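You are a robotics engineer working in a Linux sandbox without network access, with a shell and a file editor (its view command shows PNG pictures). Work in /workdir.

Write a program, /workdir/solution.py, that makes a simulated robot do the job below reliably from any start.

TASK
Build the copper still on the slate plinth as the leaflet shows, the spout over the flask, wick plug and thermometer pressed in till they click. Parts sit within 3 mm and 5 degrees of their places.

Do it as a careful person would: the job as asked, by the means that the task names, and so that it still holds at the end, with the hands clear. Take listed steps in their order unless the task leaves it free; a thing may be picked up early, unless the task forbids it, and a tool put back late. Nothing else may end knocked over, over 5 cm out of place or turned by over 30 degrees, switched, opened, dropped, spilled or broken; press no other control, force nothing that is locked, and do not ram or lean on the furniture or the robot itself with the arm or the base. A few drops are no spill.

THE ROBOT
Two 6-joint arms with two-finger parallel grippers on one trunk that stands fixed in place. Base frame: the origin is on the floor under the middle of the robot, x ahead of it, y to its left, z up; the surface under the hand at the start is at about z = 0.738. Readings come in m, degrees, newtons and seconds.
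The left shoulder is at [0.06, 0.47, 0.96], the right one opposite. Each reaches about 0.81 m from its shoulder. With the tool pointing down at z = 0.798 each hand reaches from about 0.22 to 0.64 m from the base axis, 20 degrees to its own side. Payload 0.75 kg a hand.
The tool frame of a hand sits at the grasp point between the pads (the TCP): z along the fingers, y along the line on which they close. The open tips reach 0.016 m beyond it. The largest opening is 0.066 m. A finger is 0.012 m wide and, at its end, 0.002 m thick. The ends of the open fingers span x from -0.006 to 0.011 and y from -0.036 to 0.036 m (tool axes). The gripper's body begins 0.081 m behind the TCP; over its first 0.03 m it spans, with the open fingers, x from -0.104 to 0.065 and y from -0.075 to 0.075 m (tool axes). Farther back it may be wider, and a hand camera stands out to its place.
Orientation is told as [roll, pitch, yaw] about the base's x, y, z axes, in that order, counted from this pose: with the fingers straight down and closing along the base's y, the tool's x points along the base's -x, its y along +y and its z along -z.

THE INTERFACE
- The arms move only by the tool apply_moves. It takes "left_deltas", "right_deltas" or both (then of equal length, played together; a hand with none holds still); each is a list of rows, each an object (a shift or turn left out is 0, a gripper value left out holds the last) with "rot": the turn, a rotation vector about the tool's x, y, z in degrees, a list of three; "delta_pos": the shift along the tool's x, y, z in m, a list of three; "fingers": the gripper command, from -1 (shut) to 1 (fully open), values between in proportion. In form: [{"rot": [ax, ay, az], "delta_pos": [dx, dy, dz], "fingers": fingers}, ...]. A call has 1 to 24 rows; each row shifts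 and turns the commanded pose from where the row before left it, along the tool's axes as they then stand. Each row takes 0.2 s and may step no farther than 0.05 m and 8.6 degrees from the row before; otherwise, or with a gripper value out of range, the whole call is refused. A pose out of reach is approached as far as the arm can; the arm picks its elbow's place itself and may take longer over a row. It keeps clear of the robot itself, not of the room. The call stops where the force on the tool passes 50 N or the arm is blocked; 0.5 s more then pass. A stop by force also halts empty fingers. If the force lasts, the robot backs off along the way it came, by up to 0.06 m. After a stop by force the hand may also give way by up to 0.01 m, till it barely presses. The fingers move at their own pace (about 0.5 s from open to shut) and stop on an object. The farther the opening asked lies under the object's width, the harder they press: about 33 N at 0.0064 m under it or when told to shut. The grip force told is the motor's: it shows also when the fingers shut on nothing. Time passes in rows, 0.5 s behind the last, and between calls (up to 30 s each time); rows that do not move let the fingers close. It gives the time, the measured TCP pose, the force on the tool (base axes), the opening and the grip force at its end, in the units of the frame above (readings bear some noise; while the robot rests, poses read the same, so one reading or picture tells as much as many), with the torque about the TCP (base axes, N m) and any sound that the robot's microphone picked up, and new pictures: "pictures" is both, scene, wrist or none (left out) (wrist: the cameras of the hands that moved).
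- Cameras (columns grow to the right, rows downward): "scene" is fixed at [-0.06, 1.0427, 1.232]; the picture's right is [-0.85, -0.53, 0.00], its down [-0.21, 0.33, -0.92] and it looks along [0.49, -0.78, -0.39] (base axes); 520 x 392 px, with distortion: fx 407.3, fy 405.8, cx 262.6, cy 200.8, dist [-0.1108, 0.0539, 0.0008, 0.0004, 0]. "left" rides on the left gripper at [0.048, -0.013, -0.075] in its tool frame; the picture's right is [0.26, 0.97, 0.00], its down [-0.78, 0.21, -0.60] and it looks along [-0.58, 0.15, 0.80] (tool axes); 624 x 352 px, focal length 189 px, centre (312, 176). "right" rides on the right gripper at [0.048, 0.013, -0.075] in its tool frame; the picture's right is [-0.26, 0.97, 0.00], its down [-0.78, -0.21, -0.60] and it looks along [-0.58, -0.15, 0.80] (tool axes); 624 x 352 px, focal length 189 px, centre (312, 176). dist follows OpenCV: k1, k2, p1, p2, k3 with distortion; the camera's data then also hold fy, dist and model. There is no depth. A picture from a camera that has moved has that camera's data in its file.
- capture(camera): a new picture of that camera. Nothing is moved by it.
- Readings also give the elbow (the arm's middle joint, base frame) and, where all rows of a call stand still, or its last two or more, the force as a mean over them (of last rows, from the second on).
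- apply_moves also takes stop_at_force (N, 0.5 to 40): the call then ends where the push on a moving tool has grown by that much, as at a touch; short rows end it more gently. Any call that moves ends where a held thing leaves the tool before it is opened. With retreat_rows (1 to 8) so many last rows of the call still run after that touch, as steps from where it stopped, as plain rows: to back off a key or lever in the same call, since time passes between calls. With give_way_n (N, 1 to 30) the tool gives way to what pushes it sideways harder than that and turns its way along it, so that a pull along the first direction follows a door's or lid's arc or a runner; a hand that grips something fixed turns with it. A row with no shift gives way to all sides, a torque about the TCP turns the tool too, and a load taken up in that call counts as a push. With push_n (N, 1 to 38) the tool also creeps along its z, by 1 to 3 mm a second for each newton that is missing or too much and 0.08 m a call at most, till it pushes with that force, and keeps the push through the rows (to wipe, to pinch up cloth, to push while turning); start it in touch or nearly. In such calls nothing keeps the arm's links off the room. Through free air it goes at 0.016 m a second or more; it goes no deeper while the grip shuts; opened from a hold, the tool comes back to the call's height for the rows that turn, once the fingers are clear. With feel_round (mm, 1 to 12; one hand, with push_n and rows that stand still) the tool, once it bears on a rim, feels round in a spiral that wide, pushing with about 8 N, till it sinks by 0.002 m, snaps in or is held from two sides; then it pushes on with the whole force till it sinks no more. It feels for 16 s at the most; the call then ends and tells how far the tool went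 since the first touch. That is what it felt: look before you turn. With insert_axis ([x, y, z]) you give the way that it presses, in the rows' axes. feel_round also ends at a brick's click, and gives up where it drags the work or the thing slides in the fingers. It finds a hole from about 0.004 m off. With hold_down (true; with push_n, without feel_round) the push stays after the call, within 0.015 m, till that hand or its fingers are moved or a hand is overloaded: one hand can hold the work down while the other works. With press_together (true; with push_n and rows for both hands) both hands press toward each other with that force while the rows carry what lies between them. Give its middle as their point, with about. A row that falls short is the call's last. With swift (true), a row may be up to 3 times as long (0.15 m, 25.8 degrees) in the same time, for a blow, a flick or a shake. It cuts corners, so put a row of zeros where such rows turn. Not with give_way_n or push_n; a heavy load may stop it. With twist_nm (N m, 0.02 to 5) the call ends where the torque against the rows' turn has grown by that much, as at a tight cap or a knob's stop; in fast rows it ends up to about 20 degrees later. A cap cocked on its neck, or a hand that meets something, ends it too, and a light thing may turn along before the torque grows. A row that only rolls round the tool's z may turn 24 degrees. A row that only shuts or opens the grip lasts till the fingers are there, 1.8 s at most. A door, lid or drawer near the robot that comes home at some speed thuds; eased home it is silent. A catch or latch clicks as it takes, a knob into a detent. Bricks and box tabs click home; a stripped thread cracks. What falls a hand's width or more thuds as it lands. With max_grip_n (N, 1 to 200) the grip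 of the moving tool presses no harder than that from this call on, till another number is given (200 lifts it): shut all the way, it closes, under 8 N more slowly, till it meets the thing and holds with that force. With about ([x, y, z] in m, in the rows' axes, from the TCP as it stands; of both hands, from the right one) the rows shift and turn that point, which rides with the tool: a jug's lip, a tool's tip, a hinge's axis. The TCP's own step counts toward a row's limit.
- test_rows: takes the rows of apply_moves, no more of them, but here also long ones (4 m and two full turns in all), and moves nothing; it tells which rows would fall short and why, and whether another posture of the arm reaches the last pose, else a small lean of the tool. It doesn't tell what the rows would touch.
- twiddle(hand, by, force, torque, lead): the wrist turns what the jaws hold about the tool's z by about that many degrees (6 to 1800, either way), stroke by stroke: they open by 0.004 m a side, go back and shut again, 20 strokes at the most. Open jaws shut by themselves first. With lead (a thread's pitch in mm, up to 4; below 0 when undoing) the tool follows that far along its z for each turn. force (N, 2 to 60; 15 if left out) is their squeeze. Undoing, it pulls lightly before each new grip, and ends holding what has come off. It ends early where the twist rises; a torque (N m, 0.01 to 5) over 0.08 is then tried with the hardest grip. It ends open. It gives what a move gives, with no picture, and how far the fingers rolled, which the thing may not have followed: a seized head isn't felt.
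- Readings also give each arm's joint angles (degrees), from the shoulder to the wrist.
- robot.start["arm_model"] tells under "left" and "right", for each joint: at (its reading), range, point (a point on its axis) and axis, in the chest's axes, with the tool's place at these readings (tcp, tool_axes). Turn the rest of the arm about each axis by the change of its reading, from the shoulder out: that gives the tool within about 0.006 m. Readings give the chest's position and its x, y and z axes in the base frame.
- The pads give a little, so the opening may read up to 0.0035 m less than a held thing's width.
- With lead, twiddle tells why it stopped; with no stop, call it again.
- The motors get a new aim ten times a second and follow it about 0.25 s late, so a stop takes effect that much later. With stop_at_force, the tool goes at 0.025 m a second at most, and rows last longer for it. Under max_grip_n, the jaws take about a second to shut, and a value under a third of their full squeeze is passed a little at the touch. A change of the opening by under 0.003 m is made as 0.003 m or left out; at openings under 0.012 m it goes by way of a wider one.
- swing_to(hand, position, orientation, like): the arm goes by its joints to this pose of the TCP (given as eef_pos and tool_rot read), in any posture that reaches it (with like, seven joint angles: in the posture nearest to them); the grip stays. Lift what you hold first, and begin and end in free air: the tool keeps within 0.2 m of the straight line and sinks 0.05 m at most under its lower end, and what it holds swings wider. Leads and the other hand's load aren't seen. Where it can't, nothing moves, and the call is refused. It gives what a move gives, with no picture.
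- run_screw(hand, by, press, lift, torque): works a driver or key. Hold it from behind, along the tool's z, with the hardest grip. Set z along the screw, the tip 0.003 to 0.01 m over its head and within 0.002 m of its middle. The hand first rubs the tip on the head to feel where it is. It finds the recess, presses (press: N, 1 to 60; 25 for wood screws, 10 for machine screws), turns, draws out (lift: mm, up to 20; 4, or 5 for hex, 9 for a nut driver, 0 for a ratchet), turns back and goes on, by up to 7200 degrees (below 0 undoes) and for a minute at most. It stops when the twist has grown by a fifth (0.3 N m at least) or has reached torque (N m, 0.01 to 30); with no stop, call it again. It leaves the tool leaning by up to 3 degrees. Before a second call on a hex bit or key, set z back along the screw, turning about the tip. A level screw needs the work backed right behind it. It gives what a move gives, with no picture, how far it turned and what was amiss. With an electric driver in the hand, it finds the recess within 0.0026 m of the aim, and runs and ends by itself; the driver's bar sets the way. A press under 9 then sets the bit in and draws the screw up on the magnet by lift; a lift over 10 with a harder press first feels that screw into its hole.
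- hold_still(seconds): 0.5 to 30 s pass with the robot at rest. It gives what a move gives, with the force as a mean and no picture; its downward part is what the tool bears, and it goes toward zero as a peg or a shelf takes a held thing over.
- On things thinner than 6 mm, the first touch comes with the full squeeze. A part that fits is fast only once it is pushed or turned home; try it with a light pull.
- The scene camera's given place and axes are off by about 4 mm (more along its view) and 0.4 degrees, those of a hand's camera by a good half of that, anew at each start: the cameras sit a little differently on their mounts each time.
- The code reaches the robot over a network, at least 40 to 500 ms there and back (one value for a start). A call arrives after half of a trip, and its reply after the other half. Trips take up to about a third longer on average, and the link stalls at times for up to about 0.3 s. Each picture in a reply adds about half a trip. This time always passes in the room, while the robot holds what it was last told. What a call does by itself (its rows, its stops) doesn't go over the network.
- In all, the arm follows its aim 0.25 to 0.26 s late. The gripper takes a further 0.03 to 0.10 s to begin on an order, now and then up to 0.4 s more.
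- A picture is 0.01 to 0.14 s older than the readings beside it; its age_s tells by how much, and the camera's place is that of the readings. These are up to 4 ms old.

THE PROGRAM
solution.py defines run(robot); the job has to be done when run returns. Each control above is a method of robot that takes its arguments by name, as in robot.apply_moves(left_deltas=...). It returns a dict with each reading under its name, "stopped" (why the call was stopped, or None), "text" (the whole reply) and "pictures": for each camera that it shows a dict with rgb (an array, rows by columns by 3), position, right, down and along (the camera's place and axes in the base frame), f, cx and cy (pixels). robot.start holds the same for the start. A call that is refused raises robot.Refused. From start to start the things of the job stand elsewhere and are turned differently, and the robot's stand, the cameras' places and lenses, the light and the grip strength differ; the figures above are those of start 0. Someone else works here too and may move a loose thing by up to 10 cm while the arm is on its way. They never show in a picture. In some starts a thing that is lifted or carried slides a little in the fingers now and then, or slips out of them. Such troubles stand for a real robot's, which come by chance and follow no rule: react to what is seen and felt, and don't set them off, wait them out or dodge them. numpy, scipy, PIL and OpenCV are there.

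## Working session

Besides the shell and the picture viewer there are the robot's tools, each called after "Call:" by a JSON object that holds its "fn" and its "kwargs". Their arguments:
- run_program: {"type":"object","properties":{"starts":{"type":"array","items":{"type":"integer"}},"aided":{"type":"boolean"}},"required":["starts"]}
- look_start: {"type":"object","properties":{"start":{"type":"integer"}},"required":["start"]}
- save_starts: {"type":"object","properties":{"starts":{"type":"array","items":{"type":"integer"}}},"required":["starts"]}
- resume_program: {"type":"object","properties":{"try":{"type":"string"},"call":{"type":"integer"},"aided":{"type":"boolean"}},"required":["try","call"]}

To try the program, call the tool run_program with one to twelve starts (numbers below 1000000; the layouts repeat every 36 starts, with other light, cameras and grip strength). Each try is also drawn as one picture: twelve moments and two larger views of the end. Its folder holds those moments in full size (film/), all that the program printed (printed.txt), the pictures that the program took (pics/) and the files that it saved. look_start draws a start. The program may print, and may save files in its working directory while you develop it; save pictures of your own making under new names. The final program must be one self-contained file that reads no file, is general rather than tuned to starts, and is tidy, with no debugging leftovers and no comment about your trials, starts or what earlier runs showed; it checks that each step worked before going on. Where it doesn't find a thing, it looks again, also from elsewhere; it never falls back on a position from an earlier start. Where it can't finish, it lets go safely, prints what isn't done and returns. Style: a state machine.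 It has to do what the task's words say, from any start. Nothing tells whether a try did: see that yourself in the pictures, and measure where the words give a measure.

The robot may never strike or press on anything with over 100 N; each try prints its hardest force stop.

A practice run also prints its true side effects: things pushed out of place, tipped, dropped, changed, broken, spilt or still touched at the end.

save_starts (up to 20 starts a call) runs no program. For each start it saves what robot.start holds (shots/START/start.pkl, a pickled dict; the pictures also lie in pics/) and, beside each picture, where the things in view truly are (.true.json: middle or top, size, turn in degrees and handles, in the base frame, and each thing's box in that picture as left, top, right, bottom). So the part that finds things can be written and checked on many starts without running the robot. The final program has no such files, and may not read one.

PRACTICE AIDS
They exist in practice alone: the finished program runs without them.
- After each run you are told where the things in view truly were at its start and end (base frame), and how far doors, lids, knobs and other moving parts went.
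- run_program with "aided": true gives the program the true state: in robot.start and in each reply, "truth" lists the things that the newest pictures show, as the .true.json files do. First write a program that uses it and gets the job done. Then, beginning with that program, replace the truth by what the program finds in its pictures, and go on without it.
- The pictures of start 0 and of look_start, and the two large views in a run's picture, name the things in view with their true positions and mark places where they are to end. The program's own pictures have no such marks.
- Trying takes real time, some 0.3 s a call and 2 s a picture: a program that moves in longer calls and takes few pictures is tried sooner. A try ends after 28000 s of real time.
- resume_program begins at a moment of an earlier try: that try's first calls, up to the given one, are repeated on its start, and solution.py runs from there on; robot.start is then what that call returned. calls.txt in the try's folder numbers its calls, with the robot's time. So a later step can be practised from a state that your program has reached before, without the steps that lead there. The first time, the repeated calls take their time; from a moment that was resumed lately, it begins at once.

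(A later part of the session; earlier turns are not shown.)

```bash
cd /workdir && cat src/d_view.py src/e_fit.py src/f_arm.py
```

```text
# ---------------------------------------------------------------- pictures

def sample(image, u, v):
    return cv2.remap(image, u.astype(np.float32), v.astype(np.float32), cv2.INTER_LINEAR,
                     borderMode=cv2.BORDER_REPLICATE)


class View:
    """A hand camera's picture, with the camera's pose and the maps that models are matched with."""

    def __init__(self, picture, camera, hands=()):
        self.rgb, self.camera = picture["rgb"], camera
        self.f, self.centre = picture["f"] * 1.003, np.array([picture["cx"], picture["cy"]]) - 0.5
        self.size = np.array(self.rgb.shape[1::-1])
        blind = np.zeros(self.rgb.shape[:2], np.uint8)
        for piece in hands:
            local = apply(inv(camera), piece)
            if local[:, 2].mean() > 0.012:
                cv2.fillConvexPoly(blind, cv2.convexHull(np.round(self.pixels(local)).astype(np.int32)), 1)
        self.clear = np.minimum(cv2.distanceTransform(1 - blind, cv2.DIST_L2, 3), 99)
        smooth = cv2.GaussianBlur(self.rgb.astype(np.float32), (0, 0), 0.7)
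        self.smooth = smooth
        grey = smooth.mean(2)
        level = cv2.GaussianBlur(grey, (0, 0), 2.0) + 14.0
        r, g, b = cv2.split(smooth)
        soft = cv2.GaussianBlur(smooth, (0, 0), 1.5) + 14.0
        slopes = []
        for dx, dy in ((1, 0), (0, 1)):
            d = cv2.Sobel(smooth, cv2.CV_32F, dx, dy, scale=1 / 8)
            rel = d / soft
            slopes.append(cv2.merge([0.7 * d.mean(2) / level, 1.3 * (rel[..., 0] - rel[..., 1]),
                                     0.7 * (rel[..., 2] - rel[..., 1])]))
        self.gx, self.gy = slopes
        xx, yy, xy = (self.gx ** 2).sum(2), (self.gy ** 2).sum(2), (self.gx * self.gy).sum(2)
        power = xx + yy
        self.grain = max(0.006, 1.6 * math.sqrt(np.percentile(power[self.clear > 4], 40)))
        scale = 1.6 * cv2.GaussianBlur(power, (0, 0), 1.6) + (2 * self.grain) ** 2
        self.ridges = cv2.merge([(xx - yy) / scale, 2 * xy / scale]) * (self.clear > 3)[..., None]
        self._blurred = {}

    def pixels(self, points):
        """Picture coordinates of points given in the camera's frame."""
        return points[..., :2] / np.maximum(points[..., 2:], 0.004) * self.f + self.centre

    def project(self, points):
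        """Picture coordinates of points in the base frame, and whether the picture has them clear of the hands."""
        local = apply(inv(self.camera).astype(points.dtype), points.reshape(-1, 3)).reshape(points.shape)
        uv = self.pixels(local)
        return uv, (self.look_up(self.clear, uv) > 3) & (local[..., 2] > 0.02)

    def rays(self, uv):
        """Unit rays through pixels, in the base frame."""
        return unit(np.c_[(uv - self.centre) / self.f, np.ones(len(uv))]) @ self.camera[:3, :3].T

    def look_up(self, image, uv, outside=0):
        """Nearest-pixel values of a map at picture coordinates."""
        ij = np.round(uv).astype(np.int32)
        inside = ((ij >= 0) & (ij < self.size)).all(-1)
        values = image[ij[..., 1] * inside, ij[..., 0] * inside]
        values[~inside] = outside
        return values

    def blurred(self, sigma):
        if sigma not in self._blurred:
            self._blurred[sigma] = cv2.GaussianBlur(self.ridges, (0, 0), sigma) * math.hypot(1, sigma / 1.2)
        return self._blurred[sigma]


@dataclass
class Body:
    """A thing with a pose in the base frame."""
    name: str
    shape: Shape
    T: np.ndarray

    def at(self, T):
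        return Body(self.name, self.shape, T)

    @property
    def middle(self):
        return apply(self.T, self.shape.middle)

    def hit(self, eye, rays):
        return self.shape.hit(apply(inv(self.T), eye), rays @ self.T[:3, :3])


def hidden(eye, points, bodies):
    """Which points lie behind any of the bodies."""
    reach = np.linalg.norm(points - eye, axis=1)
    rays = (points - eye) / reach[:, None]
    out = np.zeros(len(points), bool)
    for body in bodies:
        out |= body.hit(eye, rays) < reach - 0.8 * MM
    return out


class Edges:
    """The edges of a body that a view should show."""

    def __init__(self, view, body, others=(), cell=2.5):
        eye, back = view.camera[:3, 3], inv(view.camera)
        points, across, out = body.shape.outline(apply(inv(body.T), eye))
        points, across, out = apply(body.T, points), across @ body.T[:3, :3].T, out @ body.T[:3, :3].T
        local = apply(back, points)
        uv = view.pixels(local)
        inside = (local[:, 2] > 0.015) & ((uv > 2) & (uv < view.size - 3)).all(1)
        k = np.flatnonzero(inside & (view.look_up(view.clear, uv) > 4))
        flat = (across @ view.camera[:3, :3])[:, :2]
        key = np.c_[uv[k] // cell, (local[k, 2] // 0.01), flat[k, 0] > 0] @ [1, 1e3, 1e6, 1e9]
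        k = k[np.unique(key, return_index=True)[1]]
        k = k[~hidden(eye, points[k] + 0.35 * MM * out[k], [body, *others])]
        self.points, self.across, self.uv, self.normal = points[k], across[k], uv[k], unit(flat[k])
        self.gain = view.f / (local[k, 2] * np.maximum(np.linalg.norm(flat[k], axis=1), 0.1))

    def __len__(self):
        return len(self.points)

    def doubled(self):
        n = self.normal
        return np.c_[n[:, 0] ** 2 - n[:, 1] ** 2, 2 * n[:, 0] * n[:, 1]]

    def strength(self, view, reach):
        """The picture's edge strength along each normal, in half pixels out to reach."""
        steps = np.arange(-reach, reach + 0.1, 0.5)
        n = self.normal
        u, v = (self.uv[:, k:k + 1] + n[:, k:k + 1] * steps for k in (0, 1))
        nx, ny = n[:, :1, None], n[:, 1:, None]
        gx = sum(sample(view.gx, u - s * n[:, 1:], v + s * n[:, :1]) for s in (-1, 0, 1)) / 3
        gy = sum(sample(view.gy, u - s * n[:, 1:], v + s * n[:, :1]) for s in (-1, 0, 1)) / 3
        along, aside = ((gx * nx + gy * ny) ** 2).sum(2), ((gy * nx - gx * ny) ** 2).sum(2)
        return steps, np.sqrt(np.maximum(along - 2 * aside, 0)) * (sample(view.clear, u, v) > 2.5)

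    def peaks(self, view, reach):
        """Offsets and weights of the strength's peaks along each normal."""
        steps, e = self.strength(view, reach)
        a, b, c = e[:, :-2], e[:, 1:-1], e[:, 2:]
        peak = (b > a) & (b >= c)
        offset = steps[1:-1] + 0.25 * (c - a) / np.maximum(2 * b - a - c, 1e-9) * peak
        weight = peak * b * b / (b * b + (2 * view.grain) ** 2) * (b / (e.max(1, keepdims=True) + 1e-9)) ** 0.5
        best = np.argsort(-weight, axis=1)[:, :4]
        return np.take_along_axis(offset, best, 1), np.take_along_axis(weight, best, 1)

    def support(self, view):
        """How well each edge point is borne out by the picture, 0 to 1."""
        if not len(self):
            return np.zeros(0)
        offset, weight = self.peaks(view, 3)
        return (weight * np.exp(-0.5 * (offset / 0.8) ** 2)).max(1)

    def jacobian(self, pivot):
        return self.gain[:, None] * np.c_[self.across, np.cross(self.points - pivot, self.across)]


# ---------------------------------------------------------------- fitting models to pictures

RANDOM = np.random.default_rng(0)


def scatter(shift, lean, height=None, spin=None, axis=UP):
    """Covariance of a pose: shift across and height along the axis (mm), lean and spin (degrees)."""
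    along = np.outer(axis, axis)
    across = np.eye(3) - along
    S = np.zeros((6, 6))
    S[:3, :3] = (across * shift ** 2 + along * (shift if height is None else height) ** 2) * MM ** 2
    S[3:, 3:] = (across * lean ** 2 + along * (lean if spin is None else spin) ** 2) * math.radians(1) ** 2
    return S


def scan(view, edges, steps, pivot, blur):
    """Scores many small rigid steps (rows of six) by the edge ridges under the moved edge points."""
    stride = 1 + len(edges) // 200
    points, doubled = edges.points[::stride], edges.doubled()[::stride].astype(np.float32)
    back = inv(view.camera)
    R = back[:3, :3] @ Rotation.from_rotvec(steps[:, 3:]).as_matrix()
    local = (points - pivot) @ R.transpose(0, 2, 1) + apply(back, pivot + steps[:, :3])[:, None]
    uv = view.pixels(local.astype(np.float32))
    ridges = sample(view.blurred(blur), uv[..., 0], uv[..., 1])
    inside = ((uv > 0) & (uv < view.size - 1)).all(-1)
    return ((ridges * doubled).sum(2) * inside).mean(1)


def search(view, edges, S, pivot, spread):
    """The step that suits the picture best, among those that the covariance S allows."""
    root = np.linalg.cholesky(S).T
    z = RANDOM.normal(size=(int(min(4000, 250 * spread)), 6)) * 1.2
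    blurs = [b for b in (5, 3, 2) if b < 0.7 * spread] + [1.2, 1.2]
    for blur in blurs:
        best = z[np.argsort(0.003 * (z * z).sum(1) - scan(view, edges, z @ root, pivot, blur))[:24]]
        z = np.repeat(best, 16, axis=0)
        z += RANDOM.normal(size=z.shape) * RANDOM.random((len(z), 1)) * min(0.7, 1.5 * blur / spread)
    return best[0] @ root


@dataclass
class Match:
    """A body fitted to a picture."""
    body: Body
    step: np.ndarray
    covariance: np.ndarray
    support: float
    count: int
    surprise: float

    @property
    def merit(self):
        return self.support - 0.006 * max(self.surprise - 6, 0)


def fit(view, body, S, others=(), edges=None):
    """Moves the body, within the covariance S, till its edges lie on the picture's. None if it is out of sight."""
    pivot, prior, step = body.middle, np.linalg.inv(S), np.zeros(6)
    edges = edges or Edges(view, body, others)
    if len(edges) < 15:
        return None
    J = edges.jacobian(pivot)
    spread = math.sqrt(np.mean(((J @ S) * J).sum(1)))
    if spread > 1.3:
        step = search(view, edges, S, pivot, spread)
    for reach in (4, 3, 2.5):
        if step.any():
            edges = Edges(view, body.at(nudged(body.T, step, pivot)), others)
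        if len(edges) < 15:
            return None
        J, d = edges.jacobian(pivot + step[:3]), np.zeros(6)
        offsets, weights = edges.peaks(view, reach)
        for sigma in np.geomspace(0.55 * reach, 0.22 * reach, 6):
            w = weights * np.exp(-0.5 * ((offsets - (J @ d)[:, None]) / sigma) ** 2)
            agree = w.max(1)
            w /= (w.sum(1, keepdims=True) + 0.15) * 3.0 * max(sigma, 0.7) ** 2
            H = J.T @ (J * w.sum(1)[:, None]) + prior
            d = np.linalg.solve(H, J.T @ (w * offsets).sum(1) - prior @ step)
        step = np.r_[step[:3] + d[:3], rotvec(turn(d[3:]) @ turn(step[3:]))]
    return Match(body.at(nudged(body.T, step, pivot)), step, np.linalg.inv(H), agree.mean(), len(edges),
                 step @ prior @ step)


# ---------------------------------------------------------------- the arms

SHOULDER = {"left": np.array([0.06, 0.47, 0.96]), "right": np.array([0.06, -0.47, 0.96])}
UPPER_ARM, FOREARM, HAND = np.array([0.06, 0.0, 0.3]), 0.3, 0.1998
Q_LOW = np.array([-125.0, -70.0, 20.0, -167.0, -97.0, -167.0])
Q_HIGH = np.array([125.0, 66.0, 168.0, 167.0, 118.0, 167.0])
REST = np.array([0.0, -45.0, 125.0, 0.0, 70.0, 0.0])
STIFFNESS = np.array([4.0, 6.0, 5.0, 1.3, 1.5, 1.0])        # N m per degree
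JERK = np.array([0.08, 0.15, 0.18, 0.18, 0.18, 0.1])        # degrees by which a short joint move lands off
SHARED_LEAD = np.array([0.5, 0.0, 0.4, 0.8, 0.6, 0.6])      # how far a joint's leads for both ways change together
WIDEST = 0.066
STATES = 2 * 15 + 6 * (len(SHAPES) + 3)

# One finger in the tool frame, with y counted outward from its pad.
FINGER_TIP = np.array([(-1, 0, 16), (8.2, 0, 16), (-1, 3, 16), (8.2, 3.5, 16)]) * MM
FINGER_HEEL = np.array([(-25.4, 6.5, -53), (18.9, 5, -34.5), (-25.4, 25, -53), (18.9, 23.7, -34.5)]) * MM
FINGER_ROOT = np.array([(x, y, z) for y in (6, 26) for x, z in
                        ((19, -34), (25.8, -44), (25.5, -53), (18.3, -75), (-18.3, -75), (-24, -53))]) * MM
FINGER_POINTS = np.vstack([FINGER_TIP + s * (FINGER_HEEL - FINGER_TIP) for s in (0, .08, .18, .3, .45, .7, 1)]
                          + [FINGER_ROOT])
# Balls (x, y, z, radius) that fill the right hand's body; the left hand is its mirror image.
HAND_BALLS = np.array([(-80, 0, -115, 33), (-45, 0, -105, 22), (54, 14, -84, 14), (35, 14, -85, 8),
                       *[(0, y, -97, 30) for y in (-44, -15, 15, 44)],
                       (0, 0, -135, 36), (0, 0, -170, 34), (0, 0, -200, 36)]) * MM


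def both_fingers(points, opening):
    return [(points + [0, opening / 2, 0]) * [1, side, 1] for side in (1, -1)]


def links(q):
    """Elbow, wrist and tool pose as seen from the shoulder, and the joints' axes (q in degrees, any leading shape)."""
    waist = rot(2, q[..., 0])
    fore = waist @ rot(1, q[..., 1] + q[..., 2])
    rolled = fore @ rot(2, q[..., 3])
    R = rolled @ rot(1, q[..., 4]) @ rot(2, q[..., 5])
    elbow = waist @ rot(1, q[..., 1]) @ UPPER_ARM
    wrist = elbow + FOREARM * fore[..., 2]
    T = np.zeros(q.shape[:-1] + (4, 4))
    T[..., :3, :3], T[..., :3, 3], T[..., 3, 3] = R, wrist + HAND * R[..., 2], 1.0
    axes = np.stack([waist[..., 2], waist[..., 1], waist[..., 1], fore[..., 2], rolled[..., 1], R[..., 2]], -2)
    return elbow, wrist, T, axes


def forward(shoulder, q):
    T = links(q)[2]
    T[..., :3, 3] += shoulder
    return T


def joint_jacobian(shoulder, q, point):
    """Shift of a point on the tool and turn of the tool, per degree of each joint."""
    elbow, wrist, _, axes = links(q)
    levers = point - shoulder - np.array([0 * elbow] * 2 + [elbow] + [wrist] * 3)
    return np.vstack([np.cross(axes, levers).T, axes.T]) * math.radians(1)


def inverse(shoulder, T):
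    """Joint angles for tool poses, for both ways of the wrist (axis -2); nan where out of reach."""
    R = T[..., :3, :3]
    w = T[..., :3, 3] - HAND * R[..., 2] - shoulder
    d, upper = np.linalg.norm(w, axis=-1), np.linalg.norm(UPPER_ARM)
    waist = np.degrees(np.arctan2(w[..., 1], w[..., 0]))
    lean = np.arctan2(np.hypot(w[..., 0], w[..., 1]), w[..., 2])
    with np.errstate(invalid="ignore"):
        lift = lean - np.arccos((upper ** 2 + d * d - FOREARM ** 2) / (2 * upper * d))
        fore = np.degrees(lean + np.arccos((FOREARM ** 2 + d * d - upper ** 2) / (2 * FOREARM * d)))
    lift = np.degrees(lift - math.atan2(UPPER_ARM[0], UPPER_ARM[2]))
    M = np.swapaxes(rot(2, waist) @ rot(1, fore), -1, -2) @ R
    first = np.degrees(np.arctan2(M[..., 1, 2], M[..., 0, 2]))
    bend = np.degrees(np.arccos(np.clip(M[..., 2, 2], -1, 1)))
    last = np.degrees(np.arctan2(M[..., 2, 1], -M[..., 2, 0]))
    return np.stack([np.stack([waist, lift, fore - lift, wrap(first + flip), side * bend, wrap(last + flip)], -1)
                     for side, flip in ((1, 0), (-1, 180))], -2)


class Trouble(Exception):
    """A step did not work."""


class Arm:
    """One arm. Its joints truly stand some degrees off their readings; they are soft and stick,
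    so the command has to lead them. Angles and poses given to it are true ones."""

    def __init__(self, robot, hand, index):
        self.robot, self.hand, self.index = robot, hand, slice(index, index + 15)
        self.errors = np.zeros(15)      # joint offsets, their part that goes with the posture, the shoulder's shift
        self.lead = np.array([[0.2, 0.0, 0.6, 0.4, 0.4, 0.4], [-0.2, -1.5, -0.6, -0.4, -0.4, -0.4]])
        self.way = np.zeros(6)
        self.balls = HAND_BALLS * [1, -1 if hand == "left" else 1, 1, 1]
        self.read(robot.start)
        self.aim = self.came_from = self.settled_at = self.q
        self.camera = self.load = None

    # What the arm's readings and estimated errors give.

    def read(self, reply):
        """Takes in the readings; the joint angles are sharpened by the finer reading of the TCP."""
        hand, side = self.hand, -1 if self.hand == "left" else 1
        self.opening = reply[hand + "_grip_width"]
        self.wrench = np.r_[reply[hand + "_ft_force"], reply[hand + "_moment"]]
        q = np.array(reply[hand + "_joint angles"])[[0, 1, 3, 4, 5, 6]] * [side, 1, 1, side, 1, side]
        R = Rotation.from_euler("xyz", reply[hand + "_tool_rot"], degrees=True).as_matrix() * [-1, 1, -1]
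        T = forward(SHOULDER[hand], q)
        weight = np.repeat([1 / (0.05 * MM), 1 / math.radians(0.05)], 3)
        J = joint_jacobian(SHOULDER[hand], q, T[:3, 3]) * weight[:, None]
        miss = np.r_[reply[hand + "_eef_pos"] - T[:3, 3], rotvec(R @ T[:3, :3].T)] * weight
        self.q = q + np.linalg.solve(J.T @ J + np.eye(6) / 0.05 ** 2, J.T @ miss)
        self.correct(0.0)

    def correct(self, change):
        self.errors += change
        self.bias = self.errors[:6] + self.errors[6:12]
        self.shoulder = SHOULDER[self.hand] + self.errors[12:]
        self.angles = self.q + self.bias
        self.T = forward(self.shoulder, self.angles)

    def jacobian(self, pivot):
        J, joints = np.zeros((6, STATES)), joint_jacobian(self.shoulder, self.angles, pivot)
        J[:, self.index] = np.hstack([joints, joints, np.eye(6, 3)])
        return J

    def solve(self, T):
        """Joint angles for tool poses, for both ways of the wrist; nan where they are out of range."""
        q = inverse(self.shoulder, T)
        return np.where(((q - self.bias > Q_LOW) & (q - self.bias < Q_HIGH)).all(-1, keepdims=True), q, np.nan)

    def solve_near(self, T, near):
        """Joint angles for tool poses with the wrist bent the way it is in near."""
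        return self.solve(T)[..., int(near[4] < 0), :]

    def body_balls(self, q):
        """Middles and radii of the balls that fill the hand and the arm."""
        elbow, wrist, T, _ = links(q)
        hand = self.balls[:, :3] @ np.swapaxes(T[..., :3, :3], -1, -2) + T[..., None, :3, 3]
        s = np.linspace(0, 0.86, 7)[:, None]
        arm = [elbow[..., None, :] + s * (wrist - elbow)[..., None, :], (0.4 + 0.6 * s[::2]) * elbow[..., None, :]]
        return np.concatenate([hand] + arm, -2) + self.shoulder, np.r_[self.balls[:, 3], np.full(11, 0.04)]

    def fingers(self):
        """The convex pieces of both fingers, in the base frame."""
        return [apply(self.T, finger) for piece in (np.vstack([FINGER_TIP, FINGER_HEEL]), FINGER_ROOT)
                for finger in both_fingers(piece, self.opening)]

    # Moving.

    def send(self, rows, **options):
        reply = self.robot.apply_moves(**{self.hand + "_deltas": rows}, **options)
        self.read(reply)
        return reply

    def command(self, aims, pace=1.0):
        """Sends the commanded joint angles through the aims; gives the text of the replies."""
        rows, q0, text = [], self.aim, ""
        for q1 in aims:
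            rough = links(np.linspace(q0, q1, 12))[2]
            length = np.linalg.norm(np.diff(rough[:, :3, 3], axis=0), axis=1).max() * 11
            angle = max(np.linalg.norm(rotvec(a[:3, :3].T @ b[:3, :3])) for a, b in zip(rough, rough[1:])) * 11
            count = math.ceil(max(length / 0.045, math.degrees(angle) / 8, np.abs(q1 - q0).max() / 9, 1e-3) / pace)
            qs = np.linspace(q0, q1, count + 1)
            poses = links(qs)[2]
            for q, a, b in zip(qs[1:], poses, poses[1:]):
                step = inv(a) @ b
                rows.append((q, {"delta_pos": step[:3, 3].tolist(), "rot": np.degrees(rotvec(step)).tolist()}))
            q0 = q1
        for i in range(0, len(rows), 24):
            batch = rows[i:i + 24]
            reply = self.send([row for _, row in batch])
            self.aim = batch[-1][0]
            text += reply["text"]
            if reply["stopped"] or "out of reach" in reply["text"]:
                self.swing(self.angles)
                raise Trouble(f"the {self.hand} arm fell short ({reply['stopped'] or 'out of reach'})")
        return text

    def swing(self, angles):
        """Goes to the angles by the robot's own joint move, which also passes a straight wrist."""
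        q, side = angles - self.bias, -1 if self.hand == "left" else 1
        T = forward(SHOULDER[self.hand], q)
        turned = Rotation.from_matrix(T[:3, :3] * [-1, 1, -1]).as_euler("xyz", degrees=True)
        like = np.insert(q * [side, 1, 1, side, 1, side], 2, 0.0)
        try:
            self.read(self.robot.swing_to(hand=self.hand, position=T[:3, 3].tolist(), orientation=turned.tolist(),
                                          like=like.tolist()))
        except self.robot.Refused as refusal:
            raise Trouble(f"the {self.hand} arm could not swing ({refusal})")
        self.aim, self.way = q, np.zeros(6)

    def follow(self, path, pace=1.0, learn=True):
        """Moves the joints through the path of angles. Each command leads its joint by what that needs;
        the command of a joint that is to stay rests midway between its two leads."""
        aims, way = [], None
        q = self.came_from = self.q
        for target in np.array(path) - self.bias:
            before, way = way, np.sign(target - q) * (np.abs(target - q) > 0.4 * JERK)
            lead = np.where(way == 0, self.lead.mean(0), np.where(way > 0, *self.lead))
            if before is None or (way != before).any():
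                aims.append(q + lead)
            q = np.where(way == 0, q, target)
            aims.append(q + lead)
        self.command(aims, pace)
        self.way = way
        if learn:
            self.learn()

    def learn(self):
        """Notes by how much the joints trail their command after a move through free air."""
        for j, (lead, moved) in enumerate(zip(np.clip(self.aim - self.q, -3.5, 3.5), self.q - self.came_from)):
            way = self.way[j] or np.sign(moved) * (abs(moved) > JERK[j])
            k = int(way < 0)
            change = lead - self.lead[k, j]
            if way and abs(moved) > 0.06:
                self.lead[k, j] += change * (0.8 if abs(moved) > 3 else 0.5)
                self.lead[1 - k, j] += change * SHARED_LEAD[j] * (0.8 if abs(moved) > 3 else 0.2)
            elif change * way > 0:
                self.lead[k, j] += 0.7 * change
        self.lead = -np.sort(-self.lead, axis=0)

    def travel(self, route):
        for q in route:
            if q[4] * self.angles[4] > 0 and min(abs(q[4]), abs(self.angles[4])) > 10:
                self.follow([q])
            else:
                for piece in np.linspace(self.angles, q, 2 + int(np.abs(q - self.angles).max() / 60))[1:]:
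                    self.swing(piece)

    def line(self, goal, pace=0.5, learn=True):
        """Takes the tool straight to a pose nearby."""
        start, tcp = self.T, self.T[:3, 3]
        step = np.r_[goal[:3, 3] - tcp, rotvec(goal[:3, :3] @ start[:3, :3].T)]
        shares = np.linspace(0, 1, 2 + int(np.linalg.norm(step[:3]) / 0.012))[1:]
        path = self.solve_near(np.array([nudged(start, s * step, tcp) for s in shares]), self.angles)
        if not (np.abs(np.diff(np.vstack([self.angles, path]), axis=0)) < 40).all():
            raise Trouble(f"the {self.hand} arm has no straight way")
        self.follow(path, pace, learn)

    def miss(self, goal, point):
        """The step that would take the tool to the goal, told at a point that rides with the tool."""
        carried = goal @ inv(self.T)
        return np.r_[apply(carried, point) - point, rotvec(carried)]

    def settle(self, goal, point, across, upright=1.5, lean=0.8, slope=(0, 0), tries=12, learn=True):
        """Corrects the pose by the fewest joints that do it, till a point (in the tool frame) is in its place.

        The tolerances are in mm and degrees; across counts from a line of that slope through the place."""
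        weight = np.diag(1 / np.array([across * MM] * 2 + [upright * MM] + [math.radians(lean)] * 3))
        weight[:2, 2] = -weight[0, 0] * np.array(slope)
        for attempt in range(tries):
            miss = weight @ self.miss(goal, apply(self.T, point))
            if max(math.hypot(*miss[:2]), abs(miss[2]), np.linalg.norm(miss[3:])) < 1 + attempt / tries:
                break
            J = weight @ joint_jacobian(self.shoulder, self.angles, apply(self.T, point))
            choices = []
            for mask in range(1, 64):
                A = J * [mask >> j & 1 for j in range(6)]
                dq = np.linalg.solve(A.T @ A + np.eye(6) * 0.05, A.T @ miss)
                if (np.abs(dq) > 0.4 * JERK).any():
                    choices.append((np.sum((miss - A @ dq) ** 2) + 0.6 * np.sum((A * JERK) ** 2) + 0.05 * dq @ dq, mask, dq))
            if choices:
                self.follow([self.angles + min(choices)[2]], learn=learn)

    def slope(self, point):
        """How far aside a point (in the tool frame) goes for each unit that the shoulder alone lifts it."""
        way = joint_jacobian(self.shoulder, self.angles, apply(self.T, point))[:3, 1]
        return way[:2] / way[2]

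    def bearing(self):
        """The upward force on the tool, as the shoulder's motor tells it."""
        way = joint_jacobian(self.shoulder, self.angles, self.T[:3, 3])[:, 1]
        return way @ self.wrench / way[2]

    def sink(self, point, drop):
        """Lowers a point (in the tool frame) by the shoulder alone. True if it bears on something before that."""
        low, aim, forces = apply(self.T, point)[2] - drop, self.q + self.lead.mean(0), []
        over = 0.0
        while apply(self.T, point)[2] > low:
            if over > 1.0 or over > 0.45 and forces[-1] > min(forces) + 2.0:
                return True
            aim[1] = self.q[1] + self.lead[0, 1] + max(over, -0.1) + 0.26
            self.command([aim.copy()], pace=0.2)
            over = aim[1] - self.q[1] - self.lead[0, 1]
            forces.append(self.bearing())
        return False

    def push(self, force, point, anchor):
        """Presses down harder by so many newtons at a point, and steers the tool back over the anchor pose."""
        J = joint_jacobian(self.shoulder, self.angles, point)
        miss = self.miss(anchor, point) * [1, 1, 0, 1, 1, 1]
        weighted = J * np.repeat([1, 0.15], 3)[:, None]
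        back = np.linalg.solve(weighted.T @ weighted + 2e-7 * np.eye(6), weighted.T @ (miss * np.repeat([1, 0.15], 3)))
        return self.command([self.aim - force * J[2] / math.radians(1) / STIFFNESS + 0.7 * back], pace=0.4)

    def grip(self, opening):
        self.send([{"fingers": float(np.clip(2 * opening / WIDEST - 1, -1, 1))}])
```

```bash
cd /workdir && cat src/g_world.py src/h_plan.py
```

```text
# ---------------------------------------------------------------- what is known of the room

MOUNT = {hand: pose([0.0478, side * 0.0125, -0.0747], Rotation.from_matrix(np.array(
    [[-side * 0.2558, 0.9667, 0], [-0.7757, -side * 0.2052, -0.5968], [-0.577, -side * 0.1528, 0.8023]]).T).as_matrix())
    for hand, side in (("left", -1), ("right", 1))}
POSTURE_ERROR = np.array([0.15, 0.25, 0.25, 0.3, 0.3, 0.3])
BALL = unit(np.array([(x, y, z) for x in (-1, 0, 1) for y in (-1, 0, 1) for z in (-1, 0, 1) if x or y or z]))


class FingerEdges(Shape):
    """The outline of the open fingers, by which a camera's place on its hand is measured."""

    def __init__(self):
        lines = [(FINGER_TIP[0], FINGER_TIP[1], 0.1, 0.9, 6), (FINGER_TIP[3], FINGER_HEEL[3], 0.03, 0.8, 40),
                 (FINGER_TIP[0], FINGER_HEEL[0], 0.03, 0.7, 40)]
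        points = np.vstack([a + np.linspace(s0, s1, n)[:, None] * (b - a) for a, b, s0, s1, n in lines])
        runs = np.vstack([np.tile(unit(b - a), (n, 1)) for a, b, _, _, n in lines])
        runs = np.vstack([runs, runs * [1, -1, 1]])
        self.creases = np.hstack([np.vstack(both_fingers(points, WIDEST)), runs, runs])
        self.solids = self.back = ()
        self.middle, self.radius = np.zeros(3), 0.0


class Thing:
    """A pose that hangs on a parent (an arm, another thing or nothing), with six entries in the world's covariance."""

    def __init__(self, name, parent, local, index):
        self.name, self.parent, self.local, self.index = name, parent, local, slice(index, index + 6)
        self.shape = SHAPES.get(name)
        self.known = False          # its place is known
        self.built = False          # it sits where the leaflet shows it

    @property
    def T(self):
        return self.parent.T @ self.local if self.parent else self.local

    @property
    def body(self):
        return Body(self.name, self.shape, self.T)

    def own_jacobian(self, pivot):
        T = self.T
        R = T[:3, :3]
        return np.block([[R, np.cross(R.T, pivot - T[:3, 3]).T], [0 * R, R]])

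    def jacobian(self, pivot):
        J = self.parent.jacobian(pivot) if self.parent else np.zeros((6, STATES))
        J[:, self.index] = self.own_jacobian(pivot)
        return J

    def correct(self, change):
        self.local = self.local @ pose(change[:3], turn(change[3:]))


class World:
    """One Kalman filter over the arms' errors, the cameras' mounts, the table and all things on it."""

    def __init__(self, robot):
        self.robot, self.P = robot, np.zeros((STATES, STATES))
        self.arms = [Arm(robot, "left", 0), Arm(robot, "right", 15)]
        indices = iter(range(30, STATES, 6))
        self.table = Thing("table", None, pose([0.45, 0, 0.74]), next(indices))
        self.P[self.table.index, self.table.index] = scatter(0, 0, height=10)
        self.things = {name: Thing(name, self.table, np.eye(4), next(indices)) for name in SHAPES}
        for arm in self.arms:
            self.P[arm.index, arm.index] = np.diag(np.r_[1.2, 1.2, 1.2, 3, 3, 3, POSTURE_ERROR, [4 * MM] * 3] ** 2)
            arm.camera = Thing("camera", arm, MOUNT[arm.hand], next(indices))
            self.P[arm.camera.index, arm.camera.index] = scatter(1.4, 0.25, height=3)
        self.frames = [*self.arms, *[arm.camera for arm in self.arms], self.table, *self.things.values()]

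    def other(self, arm):
        return self.arms[arm is self.arms[0]]

    def bodies(self, *without):
        return [t.body for t in self.things.values() if t.known and t not in without]

    # The filter.

    def update(self, H, S, step, after=0.0):
        """Takes in that the quantities H x, of covariance S, were found at step with the covariance after."""
        K = np.linalg.solve(S, H @ self.P).T
        self.P -= K @ (S - after) @ K.T
        self.P = (self.P + self.P.T) / 2
        change = K @ step
        for frame in self.frames:
            frame.correct(change[frame.index])

    def loosen(self, thing, S):
        """The thing may have moved: adds a covariance, told in base axes about its middle."""
        back = np.linalg.inv(thing.own_jacobian(thing.body.middle))
        self.P[thing.index, thing.index] += back @ S @ back.T

    def drift(self, arm, least=0.0):
        """The part of the arm's errors that goes with its posture changes as it moves."""
        keep = math.exp(-np.sum((arm.q - arm.settled_at) ** 2) / 35 ** 2 - least)
        arm.settled_at, i = arm.q.copy(), slice(arm.index.start + 6, arm.index.start + 12)
        self.P[i] *= keep
        self.P[:, i] *= keep
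        self.P[i, i] += np.diag(POSTURE_ERROR ** 2) * (1 - keep ** 2)
        arm.correct(np.r_[np.zeros(6), arm.errors[6:12] * (keep - 1), np.zeros(3)])

    def hang(self, thing, parent):
        """From now on the thing moves with that parent."""
        T = thing.T
        old = thing.jacobian(T[:3, 3]) - parent.jacobian(T[:3, 3])
        A = np.eye(STATES)
        A[thing.index] = np.linalg.solve(thing.own_jacobian(T[:3, 3]), old)
        self.P = A @ self.P @ A.T
        thing.parent, thing.local = parent, inv(parent.T) @ T

    def put(self, thing, T, S, parent=None):
        """Forgets where the thing was: it is at T, within the covariance S, on the parent or the table."""
        thing.parent = parent or self.table
        thing.local, thing.known = inv(thing.parent.T) @ T, True
        self.P[thing.index] = self.P[:, thing.index] = 0
        self.loosen(thing, S)

    def tie(self, thing, frame, T, pivot, noise):
        """Takes in that the thing is at T, which moves with the frame, within the noise (about the pivot)."""
        H = thing.jacobian(pivot) - frame.jacobian(pivot)
        carried = T @ inv(thing.T)
        self.update(H, H @ self.P @ H.T + noise, np.r_[apply(carried, pivot) - pivot, rotvec(carried)])

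    def doubt(self, thing, frame, pivot):
        """The covariance of a thing's pose as seen from a frame."""
        H = thing.jacobian(pivot) - frame.jacobian(pivot)
        return H @ self.P @ H.T

    # Pictures.

    def picture(self, arm):
        """A new picture, with the hands masked out."""
        for each in self.arms:
            self.drift(each)
        other = self.other(arm)
        balls = [middle + radius * BALL for middle, radius in zip(*other.body_balls(other.angles))]
        picture = self.robot.capture(camera=arm.hand)["pictures"][arm.hand]
        return View(picture, arm.camera.T, arm.fingers() + other.fingers() + balls)

    def measure_mount(self, arm):
        """Finds the camera's place on the hand from the open fingers in its picture."""
        view = View(self.robot.capture(camera=arm.hand)["pictures"][arm.hand], arm.camera.T)
        H = arm.jacobian(arm.T[:3, 3]) - arm.camera.jacobian(arm.T[:3, 3])
        S = H @ self.P @ H.T + scatter(0.2, 0.05)
        match = fit(view, Body("fingers", FingerEdges(), arm.T), S)
        if match and match.support > 0.5:
            self.update(H, S, match.step, match.covariance)
            return True
        return False

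    def match(self, arm, view, thing, slack=None):
        """Fits one thing to the view and takes in the result; slack is a covariance by which it may have moved.

        Gives True if it is there, False if it isn't and None if the view can't tell."""
        body, view.camera = thing.body, arm.camera.T
        others, sight = self.bodies(thing), body.middle - view.camera[:3, 3]
        distance, edges = np.linalg.norm(sight), Edges(view, body, others)
        H = thing.jacobian(body.middle) - arm.camera.jacobian(body.middle)
        S = H @ self.P @ H.T + scatter(0.2 + 1.2 * distance, 0.02 / body.shape.radius,
                                       0.3 + distance * (2 + 0.2 / body.shape.radius), axis=sight / distance)
        match = fit(view, body, S, others, edges)
        if match and slack is not None and match.merit < 0.7:
            moved = fit(view, body, S + slack, others, edges)
            if moved and moved.merit > max(match.merit + 0.1, 0.35):
                match, S = moved, S + slack
                self.loosen(thing, slack)
        self.note(thing, match)
        if match is None or match.merit < 0.27:
            return False if match and match.count > 50 else None
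        self.update(H, S, match.step, match.covariance)
        return True

    def note(self, thing, match):
        pass

    def look(self, arm, slack=None):
        """Takes a picture and fits all known things to it; gives the view and what it told of each."""
        view, seen, slack = self.picture(arm), {}, dict(slack or {})
        if arm.load:
            self.loosen(arm.load, scatter(0.2, 0.08, 0.05, 0.3, axis=arm.T[:3, 1]))
            slack[arm.load] = scatter(3, 1, 0.2, 6, axis=arm.T[:3, 1])
        shown = [(len(Edges(view, t.body, self.bodies(t), cell=4)), t) for t in self.things.values() if t.known]
        for count, thing in sorted(shown, key=lambda pair: -pair[0]):
            if count >= 12:
                seen[thing] = self.match(arm, view, thing, slack.get(thing))
        view.camera = arm.camera.T
        return view, seen

    def stray(self, thing, views):
        """A pose of the thing that the views bear out clearly better than the known one, if there is one."""
        body, others = thing.body, self.bodies(thing)

        def merit(candidate):
            return sum(m.merit for m in (fit(view, candidate, scatter(0.7, 0.5), others) for view in views) if m)

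        moved = [m.body for m in (fit(view, body, scatter(4, 6), others) for view in views) if m]
        best = max(moved, key=merit, default=body)
        return best.T if merit(best) > merit(body) + 0.09 * len(views) else None

    # Taking and leaving things.

    def take(self, arm, thing, pad):
        """The fingers have shut on the thing: it lies square between the pads at that point and rides along."""
        self.drift(arm, 0.03)
        self.hang(thing, arm)
        arm.load, thing.built, across = thing, False, arm.T[:3, 1]
        self.loosen(thing, scatter(0.4, 1.5, 2.0, 0.7, axis=across))
        T = thing.T
        axis, pad = T[:3, 2], apply(arm.T, pad)
        point = T[:3, 3] + axis * ((pad - T[:3, 3]) @ axis)
        squared = turn_between(axis, axis - across * (axis @ across))
        T = nudged(T, np.r_[across * ((pad - point) @ across), rotvec(squared)], point)
        noise = scatter(100, 0, 0.3, axis=across) + scatter(0, 100, 0, 0.5, axis=unit(np.cross(across, axis)))
        self.tie(thing, arm, T, point, noise)

    def leave(self, arm, parent):
        """The fingers have opened: the load stays on the parent."""
        self.drift(arm, 0.03)
        self.hang(arm.load, parent)
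        arm.load = None


# ---------------------------------------------------------------- keeping clear

PLATFORM = np.array([(-1.0, -1.0, 0.0), (0.185, 1.0, 0.84)])
FAR = 0.03


class Space:
    """What one arm, with its fingers so far open, has to keep clear of."""

    def __init__(self, world, arm, opening, bodies, load=None, partner_at=()):
        self.arm, self.bodies, self.floor = arm, bodies, world.table.T[2, 3]
        self.points = np.vstack(both_fingers(FINGER_POINTS, opening))
        if load:
            points = load.shape.points
            self.points = np.vstack([self.points, apply(inv(arm.T) @ load.T, points[::1 + len(points) // 90])])
        partner, self.partner = world.other(arm), np.zeros((0, 4))
        fingers = np.vstack(both_fingers(np.array([(3, 4, 4), (0, 10, -22), (0, 15, -55)]) * MM, partner.opening))
        for q in partner_at:
            self.partner = np.vstack([self.partner, np.column_stack(partner.body_balls(q)),
                                      np.c_[apply(forward(partner.shoulder, q), fingers), [0.016, 0.022, 0.03] * 2]])

    def gaps(self, q):
        """For each row of joint angles the distance to each obstacle, up to FAR."""
        T = forward(self.arm.shoulder, q)
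        middles, radii = self.arm.body_balls(q)
        points = np.concatenate([self.points @ np.swapaxes(T[:, :3, :3], 1, 2) + T[:, None, :3, 3], middles], 1)
        radii = np.r_[np.zeros(len(self.points)), radii + 4 * MM] * np.ones((len(q), 1))
        columns = [points[..., 2] - self.floor - radii, box_distance(points, *PLATFORM) - radii]
        flat, radii = points.reshape(-1, 3), radii.ravel()
        if len(self.partner):
            columns.append((cdist(flat, self.partner[:, :3]) - self.partner[:, 3]).min(1) - radii - 0.012)
        spans = cdist(flat, np.reshape([body.middle for body in self.bodies], (-1, 3))) - radii[:, None]
        for body, span in zip(self.bodies, spans.T):
            gap = np.full(len(flat), FAR)
            k = np.flatnonzero(span < body.shape.radius + FAR)
            gap[k] = body.shape.distance(apply(inv(body.T), flat[k]), radii[k] + FAR) - radii[k]
            columns.append(gap)
        return np.minimum(np.stack([c.reshape(len(q), -1).min(1) for c in columns], 1), FAR)

    def route(self, goal):
        """Joint angles to pass, in straight joint moves, from where the arm stands to the goal."""
        arm, ends = self.arm, np.array([self.arm.angles, goal])
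        poses, end_gaps = forward(arm.shoulder, ends), self.gaps(ends)
        nodes = list(ends)
        for q, T in zip(ends, poses):
            back = unit((arm.shoulder - T[:3, 3]) * [1, 1, 0])
            moves = [(4, 0), (8, 0), (13, 0), (19, 0), (26, 0), (5, 5), (10, 5), (17, 8), (25, 10), (3, 12), (12, 16)]
            nodes += list(arm.solve_near(np.array([shifted(T, (a * UP + b * back) / 100) for a, b in moves]), q))
            for wrist in (ends[0, 3:], ends[1, 3:], (0, 45, ends[0, 5]), (0, 45, ends[1, 5])):
                nodes += [np.r_[q[0], -25, 105, wrist], np.r_[q[0], -20, 70, wrist]]
        nodes = np.array([q for q in nodes if np.isfinite(q).all()])

        def clear(qs):
            T = forward(arm.shoulder, qs)
            away = cdist(T[:, :3, 3], poses[:, :3, 3]) + 0.001 * np.abs(qs[:, None, 3:] - ends[:, 3:]).max(2)
            need = np.minimum((np.minimum(0.7 * end_gaps, end_gaps - MM) + 0.15 * away[..., None]).min(1), 0.022)
            return (self.gaps(qs) >= need).all(1)

        nodes = nodes[np.r_[True, True, clear(nodes[2:])]]
        spans = np.abs(nodes[:, None] - nodes) * [1.0, 1.0, 0.7, 0.35, 0.35, 0.25]
        costs, tested = np.linalg.norm(spans, axis=2) + 8.0, set()
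        costs += 60.0 * (nodes[:, None, 4] * nodes[:, 4] < 0) * (1 + 2 * (np.minimum(
            *np.meshgrid(*[forward(arm.shoulder, nodes)[:, 2, 3]] * 2)) < self.floor + 0.25))
        while True:
            lengths, before = dijkstra(costs, indices=1, return_predecessors=True)
            if not np.isfinite(lengths[0]):
                raise Trouble(f"the {arm.hand} arm finds no free way")
            path = [0]
            while path[-1] != 1:
                path.append(before[path[-1]])
            for i, j in zip(path, path[1:]):
                if (i, j) not in tested:
                    tested.add((i, j))
                    if not clear(np.linspace(nodes[i], nodes[j], 4 + int(spans[i, j].sum() / 1.5))[1:-1]).all():
                        costs[i, j] = costs[j, i] = np.inf
                        break
            else:
                return nodes[path[1:]]


def strain(arm, q):
    """The cost of joint angles near their limits, a stretched elbow or a straight wrist."""
    q = q - arm.bias
    room = np.minimum(q - Q_LOW, Q_HIGH - q) / [15, 10, 22, 25, 12, 20]
    room = np.concatenate([room, (np.abs(q[..., 4:5]) - 12) / 20], -1)
    return np.where((room > 0).all(-1), (2.5 * np.maximum(1 - room, 0) ** 2).sum(-1), np.inf)


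# ---------------------------------------------------------------- choosing grips and ways

PITCHES = np.array([-100, -88, -76, -66, -56, -45, -30, -15, 0, 12, 24, 36, 46, 55, 63, 70, 77, 84, 92, 100, 115, 130])
TURNS = np.arange(0, 360, 15)


def grips(step):
    """Tool poses in the part's frame, by pitch about the line of the pads and turn about the part's axis."""
    R = rot(2, TURNS)[None] @ rot(1, 180 - PITCHES)[:, None]
    G = np.zeros(R.shape[:2] + (4, 4))
    G[..., :3, :3], G[..., 3, 3] = R, 1.0
    G[..., :3, 3] = (step.band * UP - R @ pad_point(step) / MM) * MM
    return G


def pad_point(step):
    """Where the part's axis passes between the pads, in the tool frame."""
    return np.array([3.6 - 0.07 * step.reach, 0, 16 - step.reach]) * MM


def open_for(step):
    return min(WIDEST, (step.width + (11 if step.name == "wick" else 16)) * MM)


def levelled(step, T):
    """The same pose of a round part, told with its y axis level."""
    if step.keyed:
        return T
    level = np.cross(UP, T[:3, 2]) if abs(T[2, 2]) < 0.97 else np.array([0.0, 1.0, 0.0])
    y = T[:3, :3].T @ level
    return T @ pose(rotation=rot(2, heading(y) - 90))


def rate(space, tools, rise):
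    """Cost and joint angles (for both ways of the wrist) of tool poses that are reached from above."""
    arm = space.arm
    qs = [arm.solve(tools + np.outer([0, 0, s * rise, 0], [0, 0, 0, 1])) for s in (0, 0.35, 1)]
    lean = np.degrees(np.arccos(np.clip(-tools[..., 2, 2], -1, 1)))
    cost = strain(arm, qs[0]) + 0.5 * strain(arm, qs[2]) + (lean[..., None] / 55) ** 2
    cost[~(np.abs(qs[2] - qs[0]).max(-1) < 40)] = np.inf
    for q, least in zip(qs, (1.0 * MM, 1.0 * MM, 6 * MM)):
        k = np.isfinite(cost)
        if k.any():
            gaps = space.gaps(q[k])
            crowding = (1.2 * np.maximum(1 - gaps / 0.016, 0) ** 3).sum(1)
            cost[k] += np.where(gaps.min(1) > least, crowding, np.inf)
    return cost, qs[0]


@dataclass
class Leg:
    """One move of a part by one arm."""
    arm: Arm
    grip: np.ndarray        # the tool's pose in the part's frame
    pick: np.ndarray        # joint angles at the pick
    goal: np.ndarray        # where the part goes
    final: bool
    cost: float
    place: np.ndarray = None


def pick_rise(step):
    return (SHAPES[step.name].high[2] / MM - step.band + step.reach + 22) * MM


def seat_rise(step):
    return max((step.depth + step.over + 26) * MM, pick_rise(step))


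def pair(step, arm, picks, places, goal, final):
    """The best pick and place that share a grip."""
    (c0, q0), (c1, q1) = picks, places
    best = Leg(arm, None, None, goal, final, np.inf)
    for p in range(len(PITCHES)):
        a, b = np.argwhere(np.isfinite(c0[p])), np.argwhere(np.isfinite(c1[p]))
        if len(a) and len(b):
            qa, qb = q0[p][tuple(a.T)], q1[p][tuple(b.T)]
            cost = c0[p][tuple(a.T)][:, None] + 1.3 * c1[p][tuple(b.T)] + 1.5 * (a[:, 1:] != b[:, 1])
            cost += cdist(qa[:, 3:], qb[:, 3:], "cityblock") / 250 + np.abs(qa[:, 3:] - REST[3:]).sum(1)[:, None] / 400
            if step.keyed:
                cost[a[:, :1] != b[:, 0]] = np.inf
            i, j = np.unravel_index(np.argmin(cost), cost.shape)
            if cost[i, j] < best.cost:
                best = Leg(arm, grips(step)[p, a[i, 0]], qa[i], goal, final, cost[i, j])
    return best


def free_spots(world, step, count=7):
    """Places on the table, within reach of both arms, where the part can be put down."""
    thing, floor = world.things[step.name], world.table.T[2, 3]
    spots = np.stack(np.meshgrid(np.arange(0.25, 0.62, 0.015), np.arange(-0.27, 0.28, 0.015), [floor]), -1).reshape(-1, 3)
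    taken = np.vstack([apply(b.T, b.shape.points[::3]) for b in world.bodies(thing)])
    room = cKDTree(taken[:, :2]).query(spots[:, :2])[0] - np.abs(thing.shape.points[:, 1]).max()
    reach = np.max([np.linalg.norm((spots - arm.shoulder)[:, :2], axis=1) for arm in world.arms], axis=0)
    room[spots[:, 0] < taken[:, 0].min() + 0.035] = 0
    merit = np.where(room > 0.018, np.minimum(room, 0.05) - 0.3 * reach, -np.inf)
    chosen = []
    while len(chosen) < count and np.isfinite(merit.max()):
        chosen.append(spots[np.argmax(merit)])
        merit[np.linalg.norm(spots - chosen[-1], axis=1) < 0.055] = -np.inf
    return chosen


def rests(world, step, spot):
    """Poses in which the part stays put at a spot on the table."""
    if step.name == "pipe":
        return []
    if step.clicks:
        lying = pose([0, 0, step.width * MM / 2], rot(1, 90)) @ at(z=-step.band)
        return [pose(spot, rot(2, a)) @ lying for a in (0, 90, 180, 270)]
    if not step.keyed:
        return [pose(spot)]
    taken = cKDTree(np.vstack([apply(b.T, b.shape.points[::3]) for b in world.bodies(world.things[step.name])])[:, :2])
    poses = [pose(spot, rot(2, a)) for a in range(0, 360, 60)]
    return [T for T in poses if taken.query(apply(T, SHAPES[step.name].points)[:, :2])[0].min() > 0.018]


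def seat_pose(world, step):
    """Where the part is to sit, on the parts as they stand."""
    things = world.things
    T = pose((things[step.base].T @ step.seat)[:3, 3], things["plinth"].T[:3, :3])
    if step.name == "pipe":
        span = apply(things["coil"].T, [0, 0, 0.094]) - T[:3, 3]
        T[:3, :3] = rot(2, heading(span))
        T[:3, 3] += T[:3, 0] * (np.linalg.norm(span[:2]) - PIPE_SPAN * MM) / 2
    return T


def drawn_place(world, step):
    """Where the leaflet has the part, on the plinth as it stands."""
    below = next((other for other in STEPS if other.name == step.base), None)
    return (drawn_place(world, below) if below else world.things["plinth"].T) @ step.seat


def plan(world, step):
    """The next leg of a part's way to its seat: straight there, or to a spot where it is gripped anew."""
    thing, G = world.things[step.name], grips(step)
    others = world.bodies(thing)

    def options(T, rise):
        body = thing.body.at(T)
        return [rate(Space(world, arm, open_for(step), others + [body]), T @ G, rise) for arm in world.arms]

    seat = seat_pose(world, step)
    picks, seats = options(levelled(step, thing.T), pick_rise(step)), options(seat, seat_rise(step))
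    legs = [pair(step, arm, a, b, seat, True) for arm, a, b in zip(world.arms, picks, seats)]
    if min(leg.cost for leg in legs) > 6:
        for rest in (T for spot in free_spots(world, step) for T in rests(world, step, spot)):
            there = options(rest, pick_rise(step))
            onward = min(pair(step, arm, a, b, seat, True).cost for arm, a, b in zip(world.arms, there, seats))
            for arm, a, b in zip(world.arms, picks, there):
                leg = pair(step, arm, a, b, rest, False)
                leg.cost = 0.55 * leg.cost + onward + 1.5
                legs.append(leg)
    best = min(legs, key=lambda leg: leg.cost)
    if not np.isfinite(best.cost):
        raise Trouble(f"no grip takes the {step.name} to its place")
    best.grip = inv(thing.T) @ levelled(step, thing.T) @ best.grip
    return best


def plan_carry(world, step, arm, goal, rise):
    """The turn about its axis with which the held part is best put at the goal, and the joint angles there."""
    thing = arm.load
    hold = inv(thing.local)
    spins = [0.0] if step.keyed else np.arange(0, 360, 7.5) + 90 - heading(hold[:3, 1])
    spins = np.array([pose(rotation=rot(2, a)) for a in spins])
    space = Space(world, arm, open_for(step), world.bodies(thing))
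    cost, q = rate(space, goal @ spins @ hold, rise)
    cost = cost + np.abs(q - arm.angles)[..., 3:].sum(-1) / 300 + 1.2 * (q[..., 4] * arm.angles[4] < 0)
    i, j = np.unravel_index(np.argmin(np.nan_to_num(cost, nan=np.inf)), cost.shape)
    if not np.isfinite(cost[i, j]):
        raise Trouble(f"the {step.name} can't be set down as it is held")
    return spins[i], q[i, j]


def viewpoints(world, arm, space, point, beside=None):
    """Joint angles from which the arm's camera sees a point, best first; beside is a direction to look across."""
    d, high, around, roll = (a.ravel() for a in np.meshgrid(
        [0.15, 0.18, 0.22, 0.27, 0.33, 0.4, 0.48], [10, 22, 35, 50, 65], np.arange(0, 360, 18), [0, -35, 35, 140, 220]))
    R = rot(2, around) @ rot(1, 90 + high) @ rot(2, 90 + roll)
    cameras = np.tile(np.eye(4), (len(d), 1, 1))
    cameras[:, :3, :3], cameras[:, :3, 3] = R @ rot(0, -20), point - d[:, None] * R[:, :, 2]
    q = arm.solve(cameras @ inv(arm.camera.local))
    cost = d / 0.07 + ((high - 25) / 30) ** 2
    if beside is not None:
        cost += 1.2 * (R[:, :2, 2] @ unit(beside[:2])) ** 2
    cost = cost[:, None] + strain(arm, q) + np.abs(q[..., 3:] - REST[3:]).sum(-1) / 150 + 2.0 * (q[..., 4] < 0)
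    order = np.argsort(np.nan_to_num(cost, nan=np.inf).ravel())[:np.isfinite(cost).sum()]
    for start in range(0, min(len(order), 800), 80):
        batch = order[start:start + 80]
        for k in batch[space.gaps(q.reshape(-1, 6)[batch]).min(1) > 0.024]:
            yield q.reshape(-1, 6)[k], cameras[k // 2, :3, 3]
```

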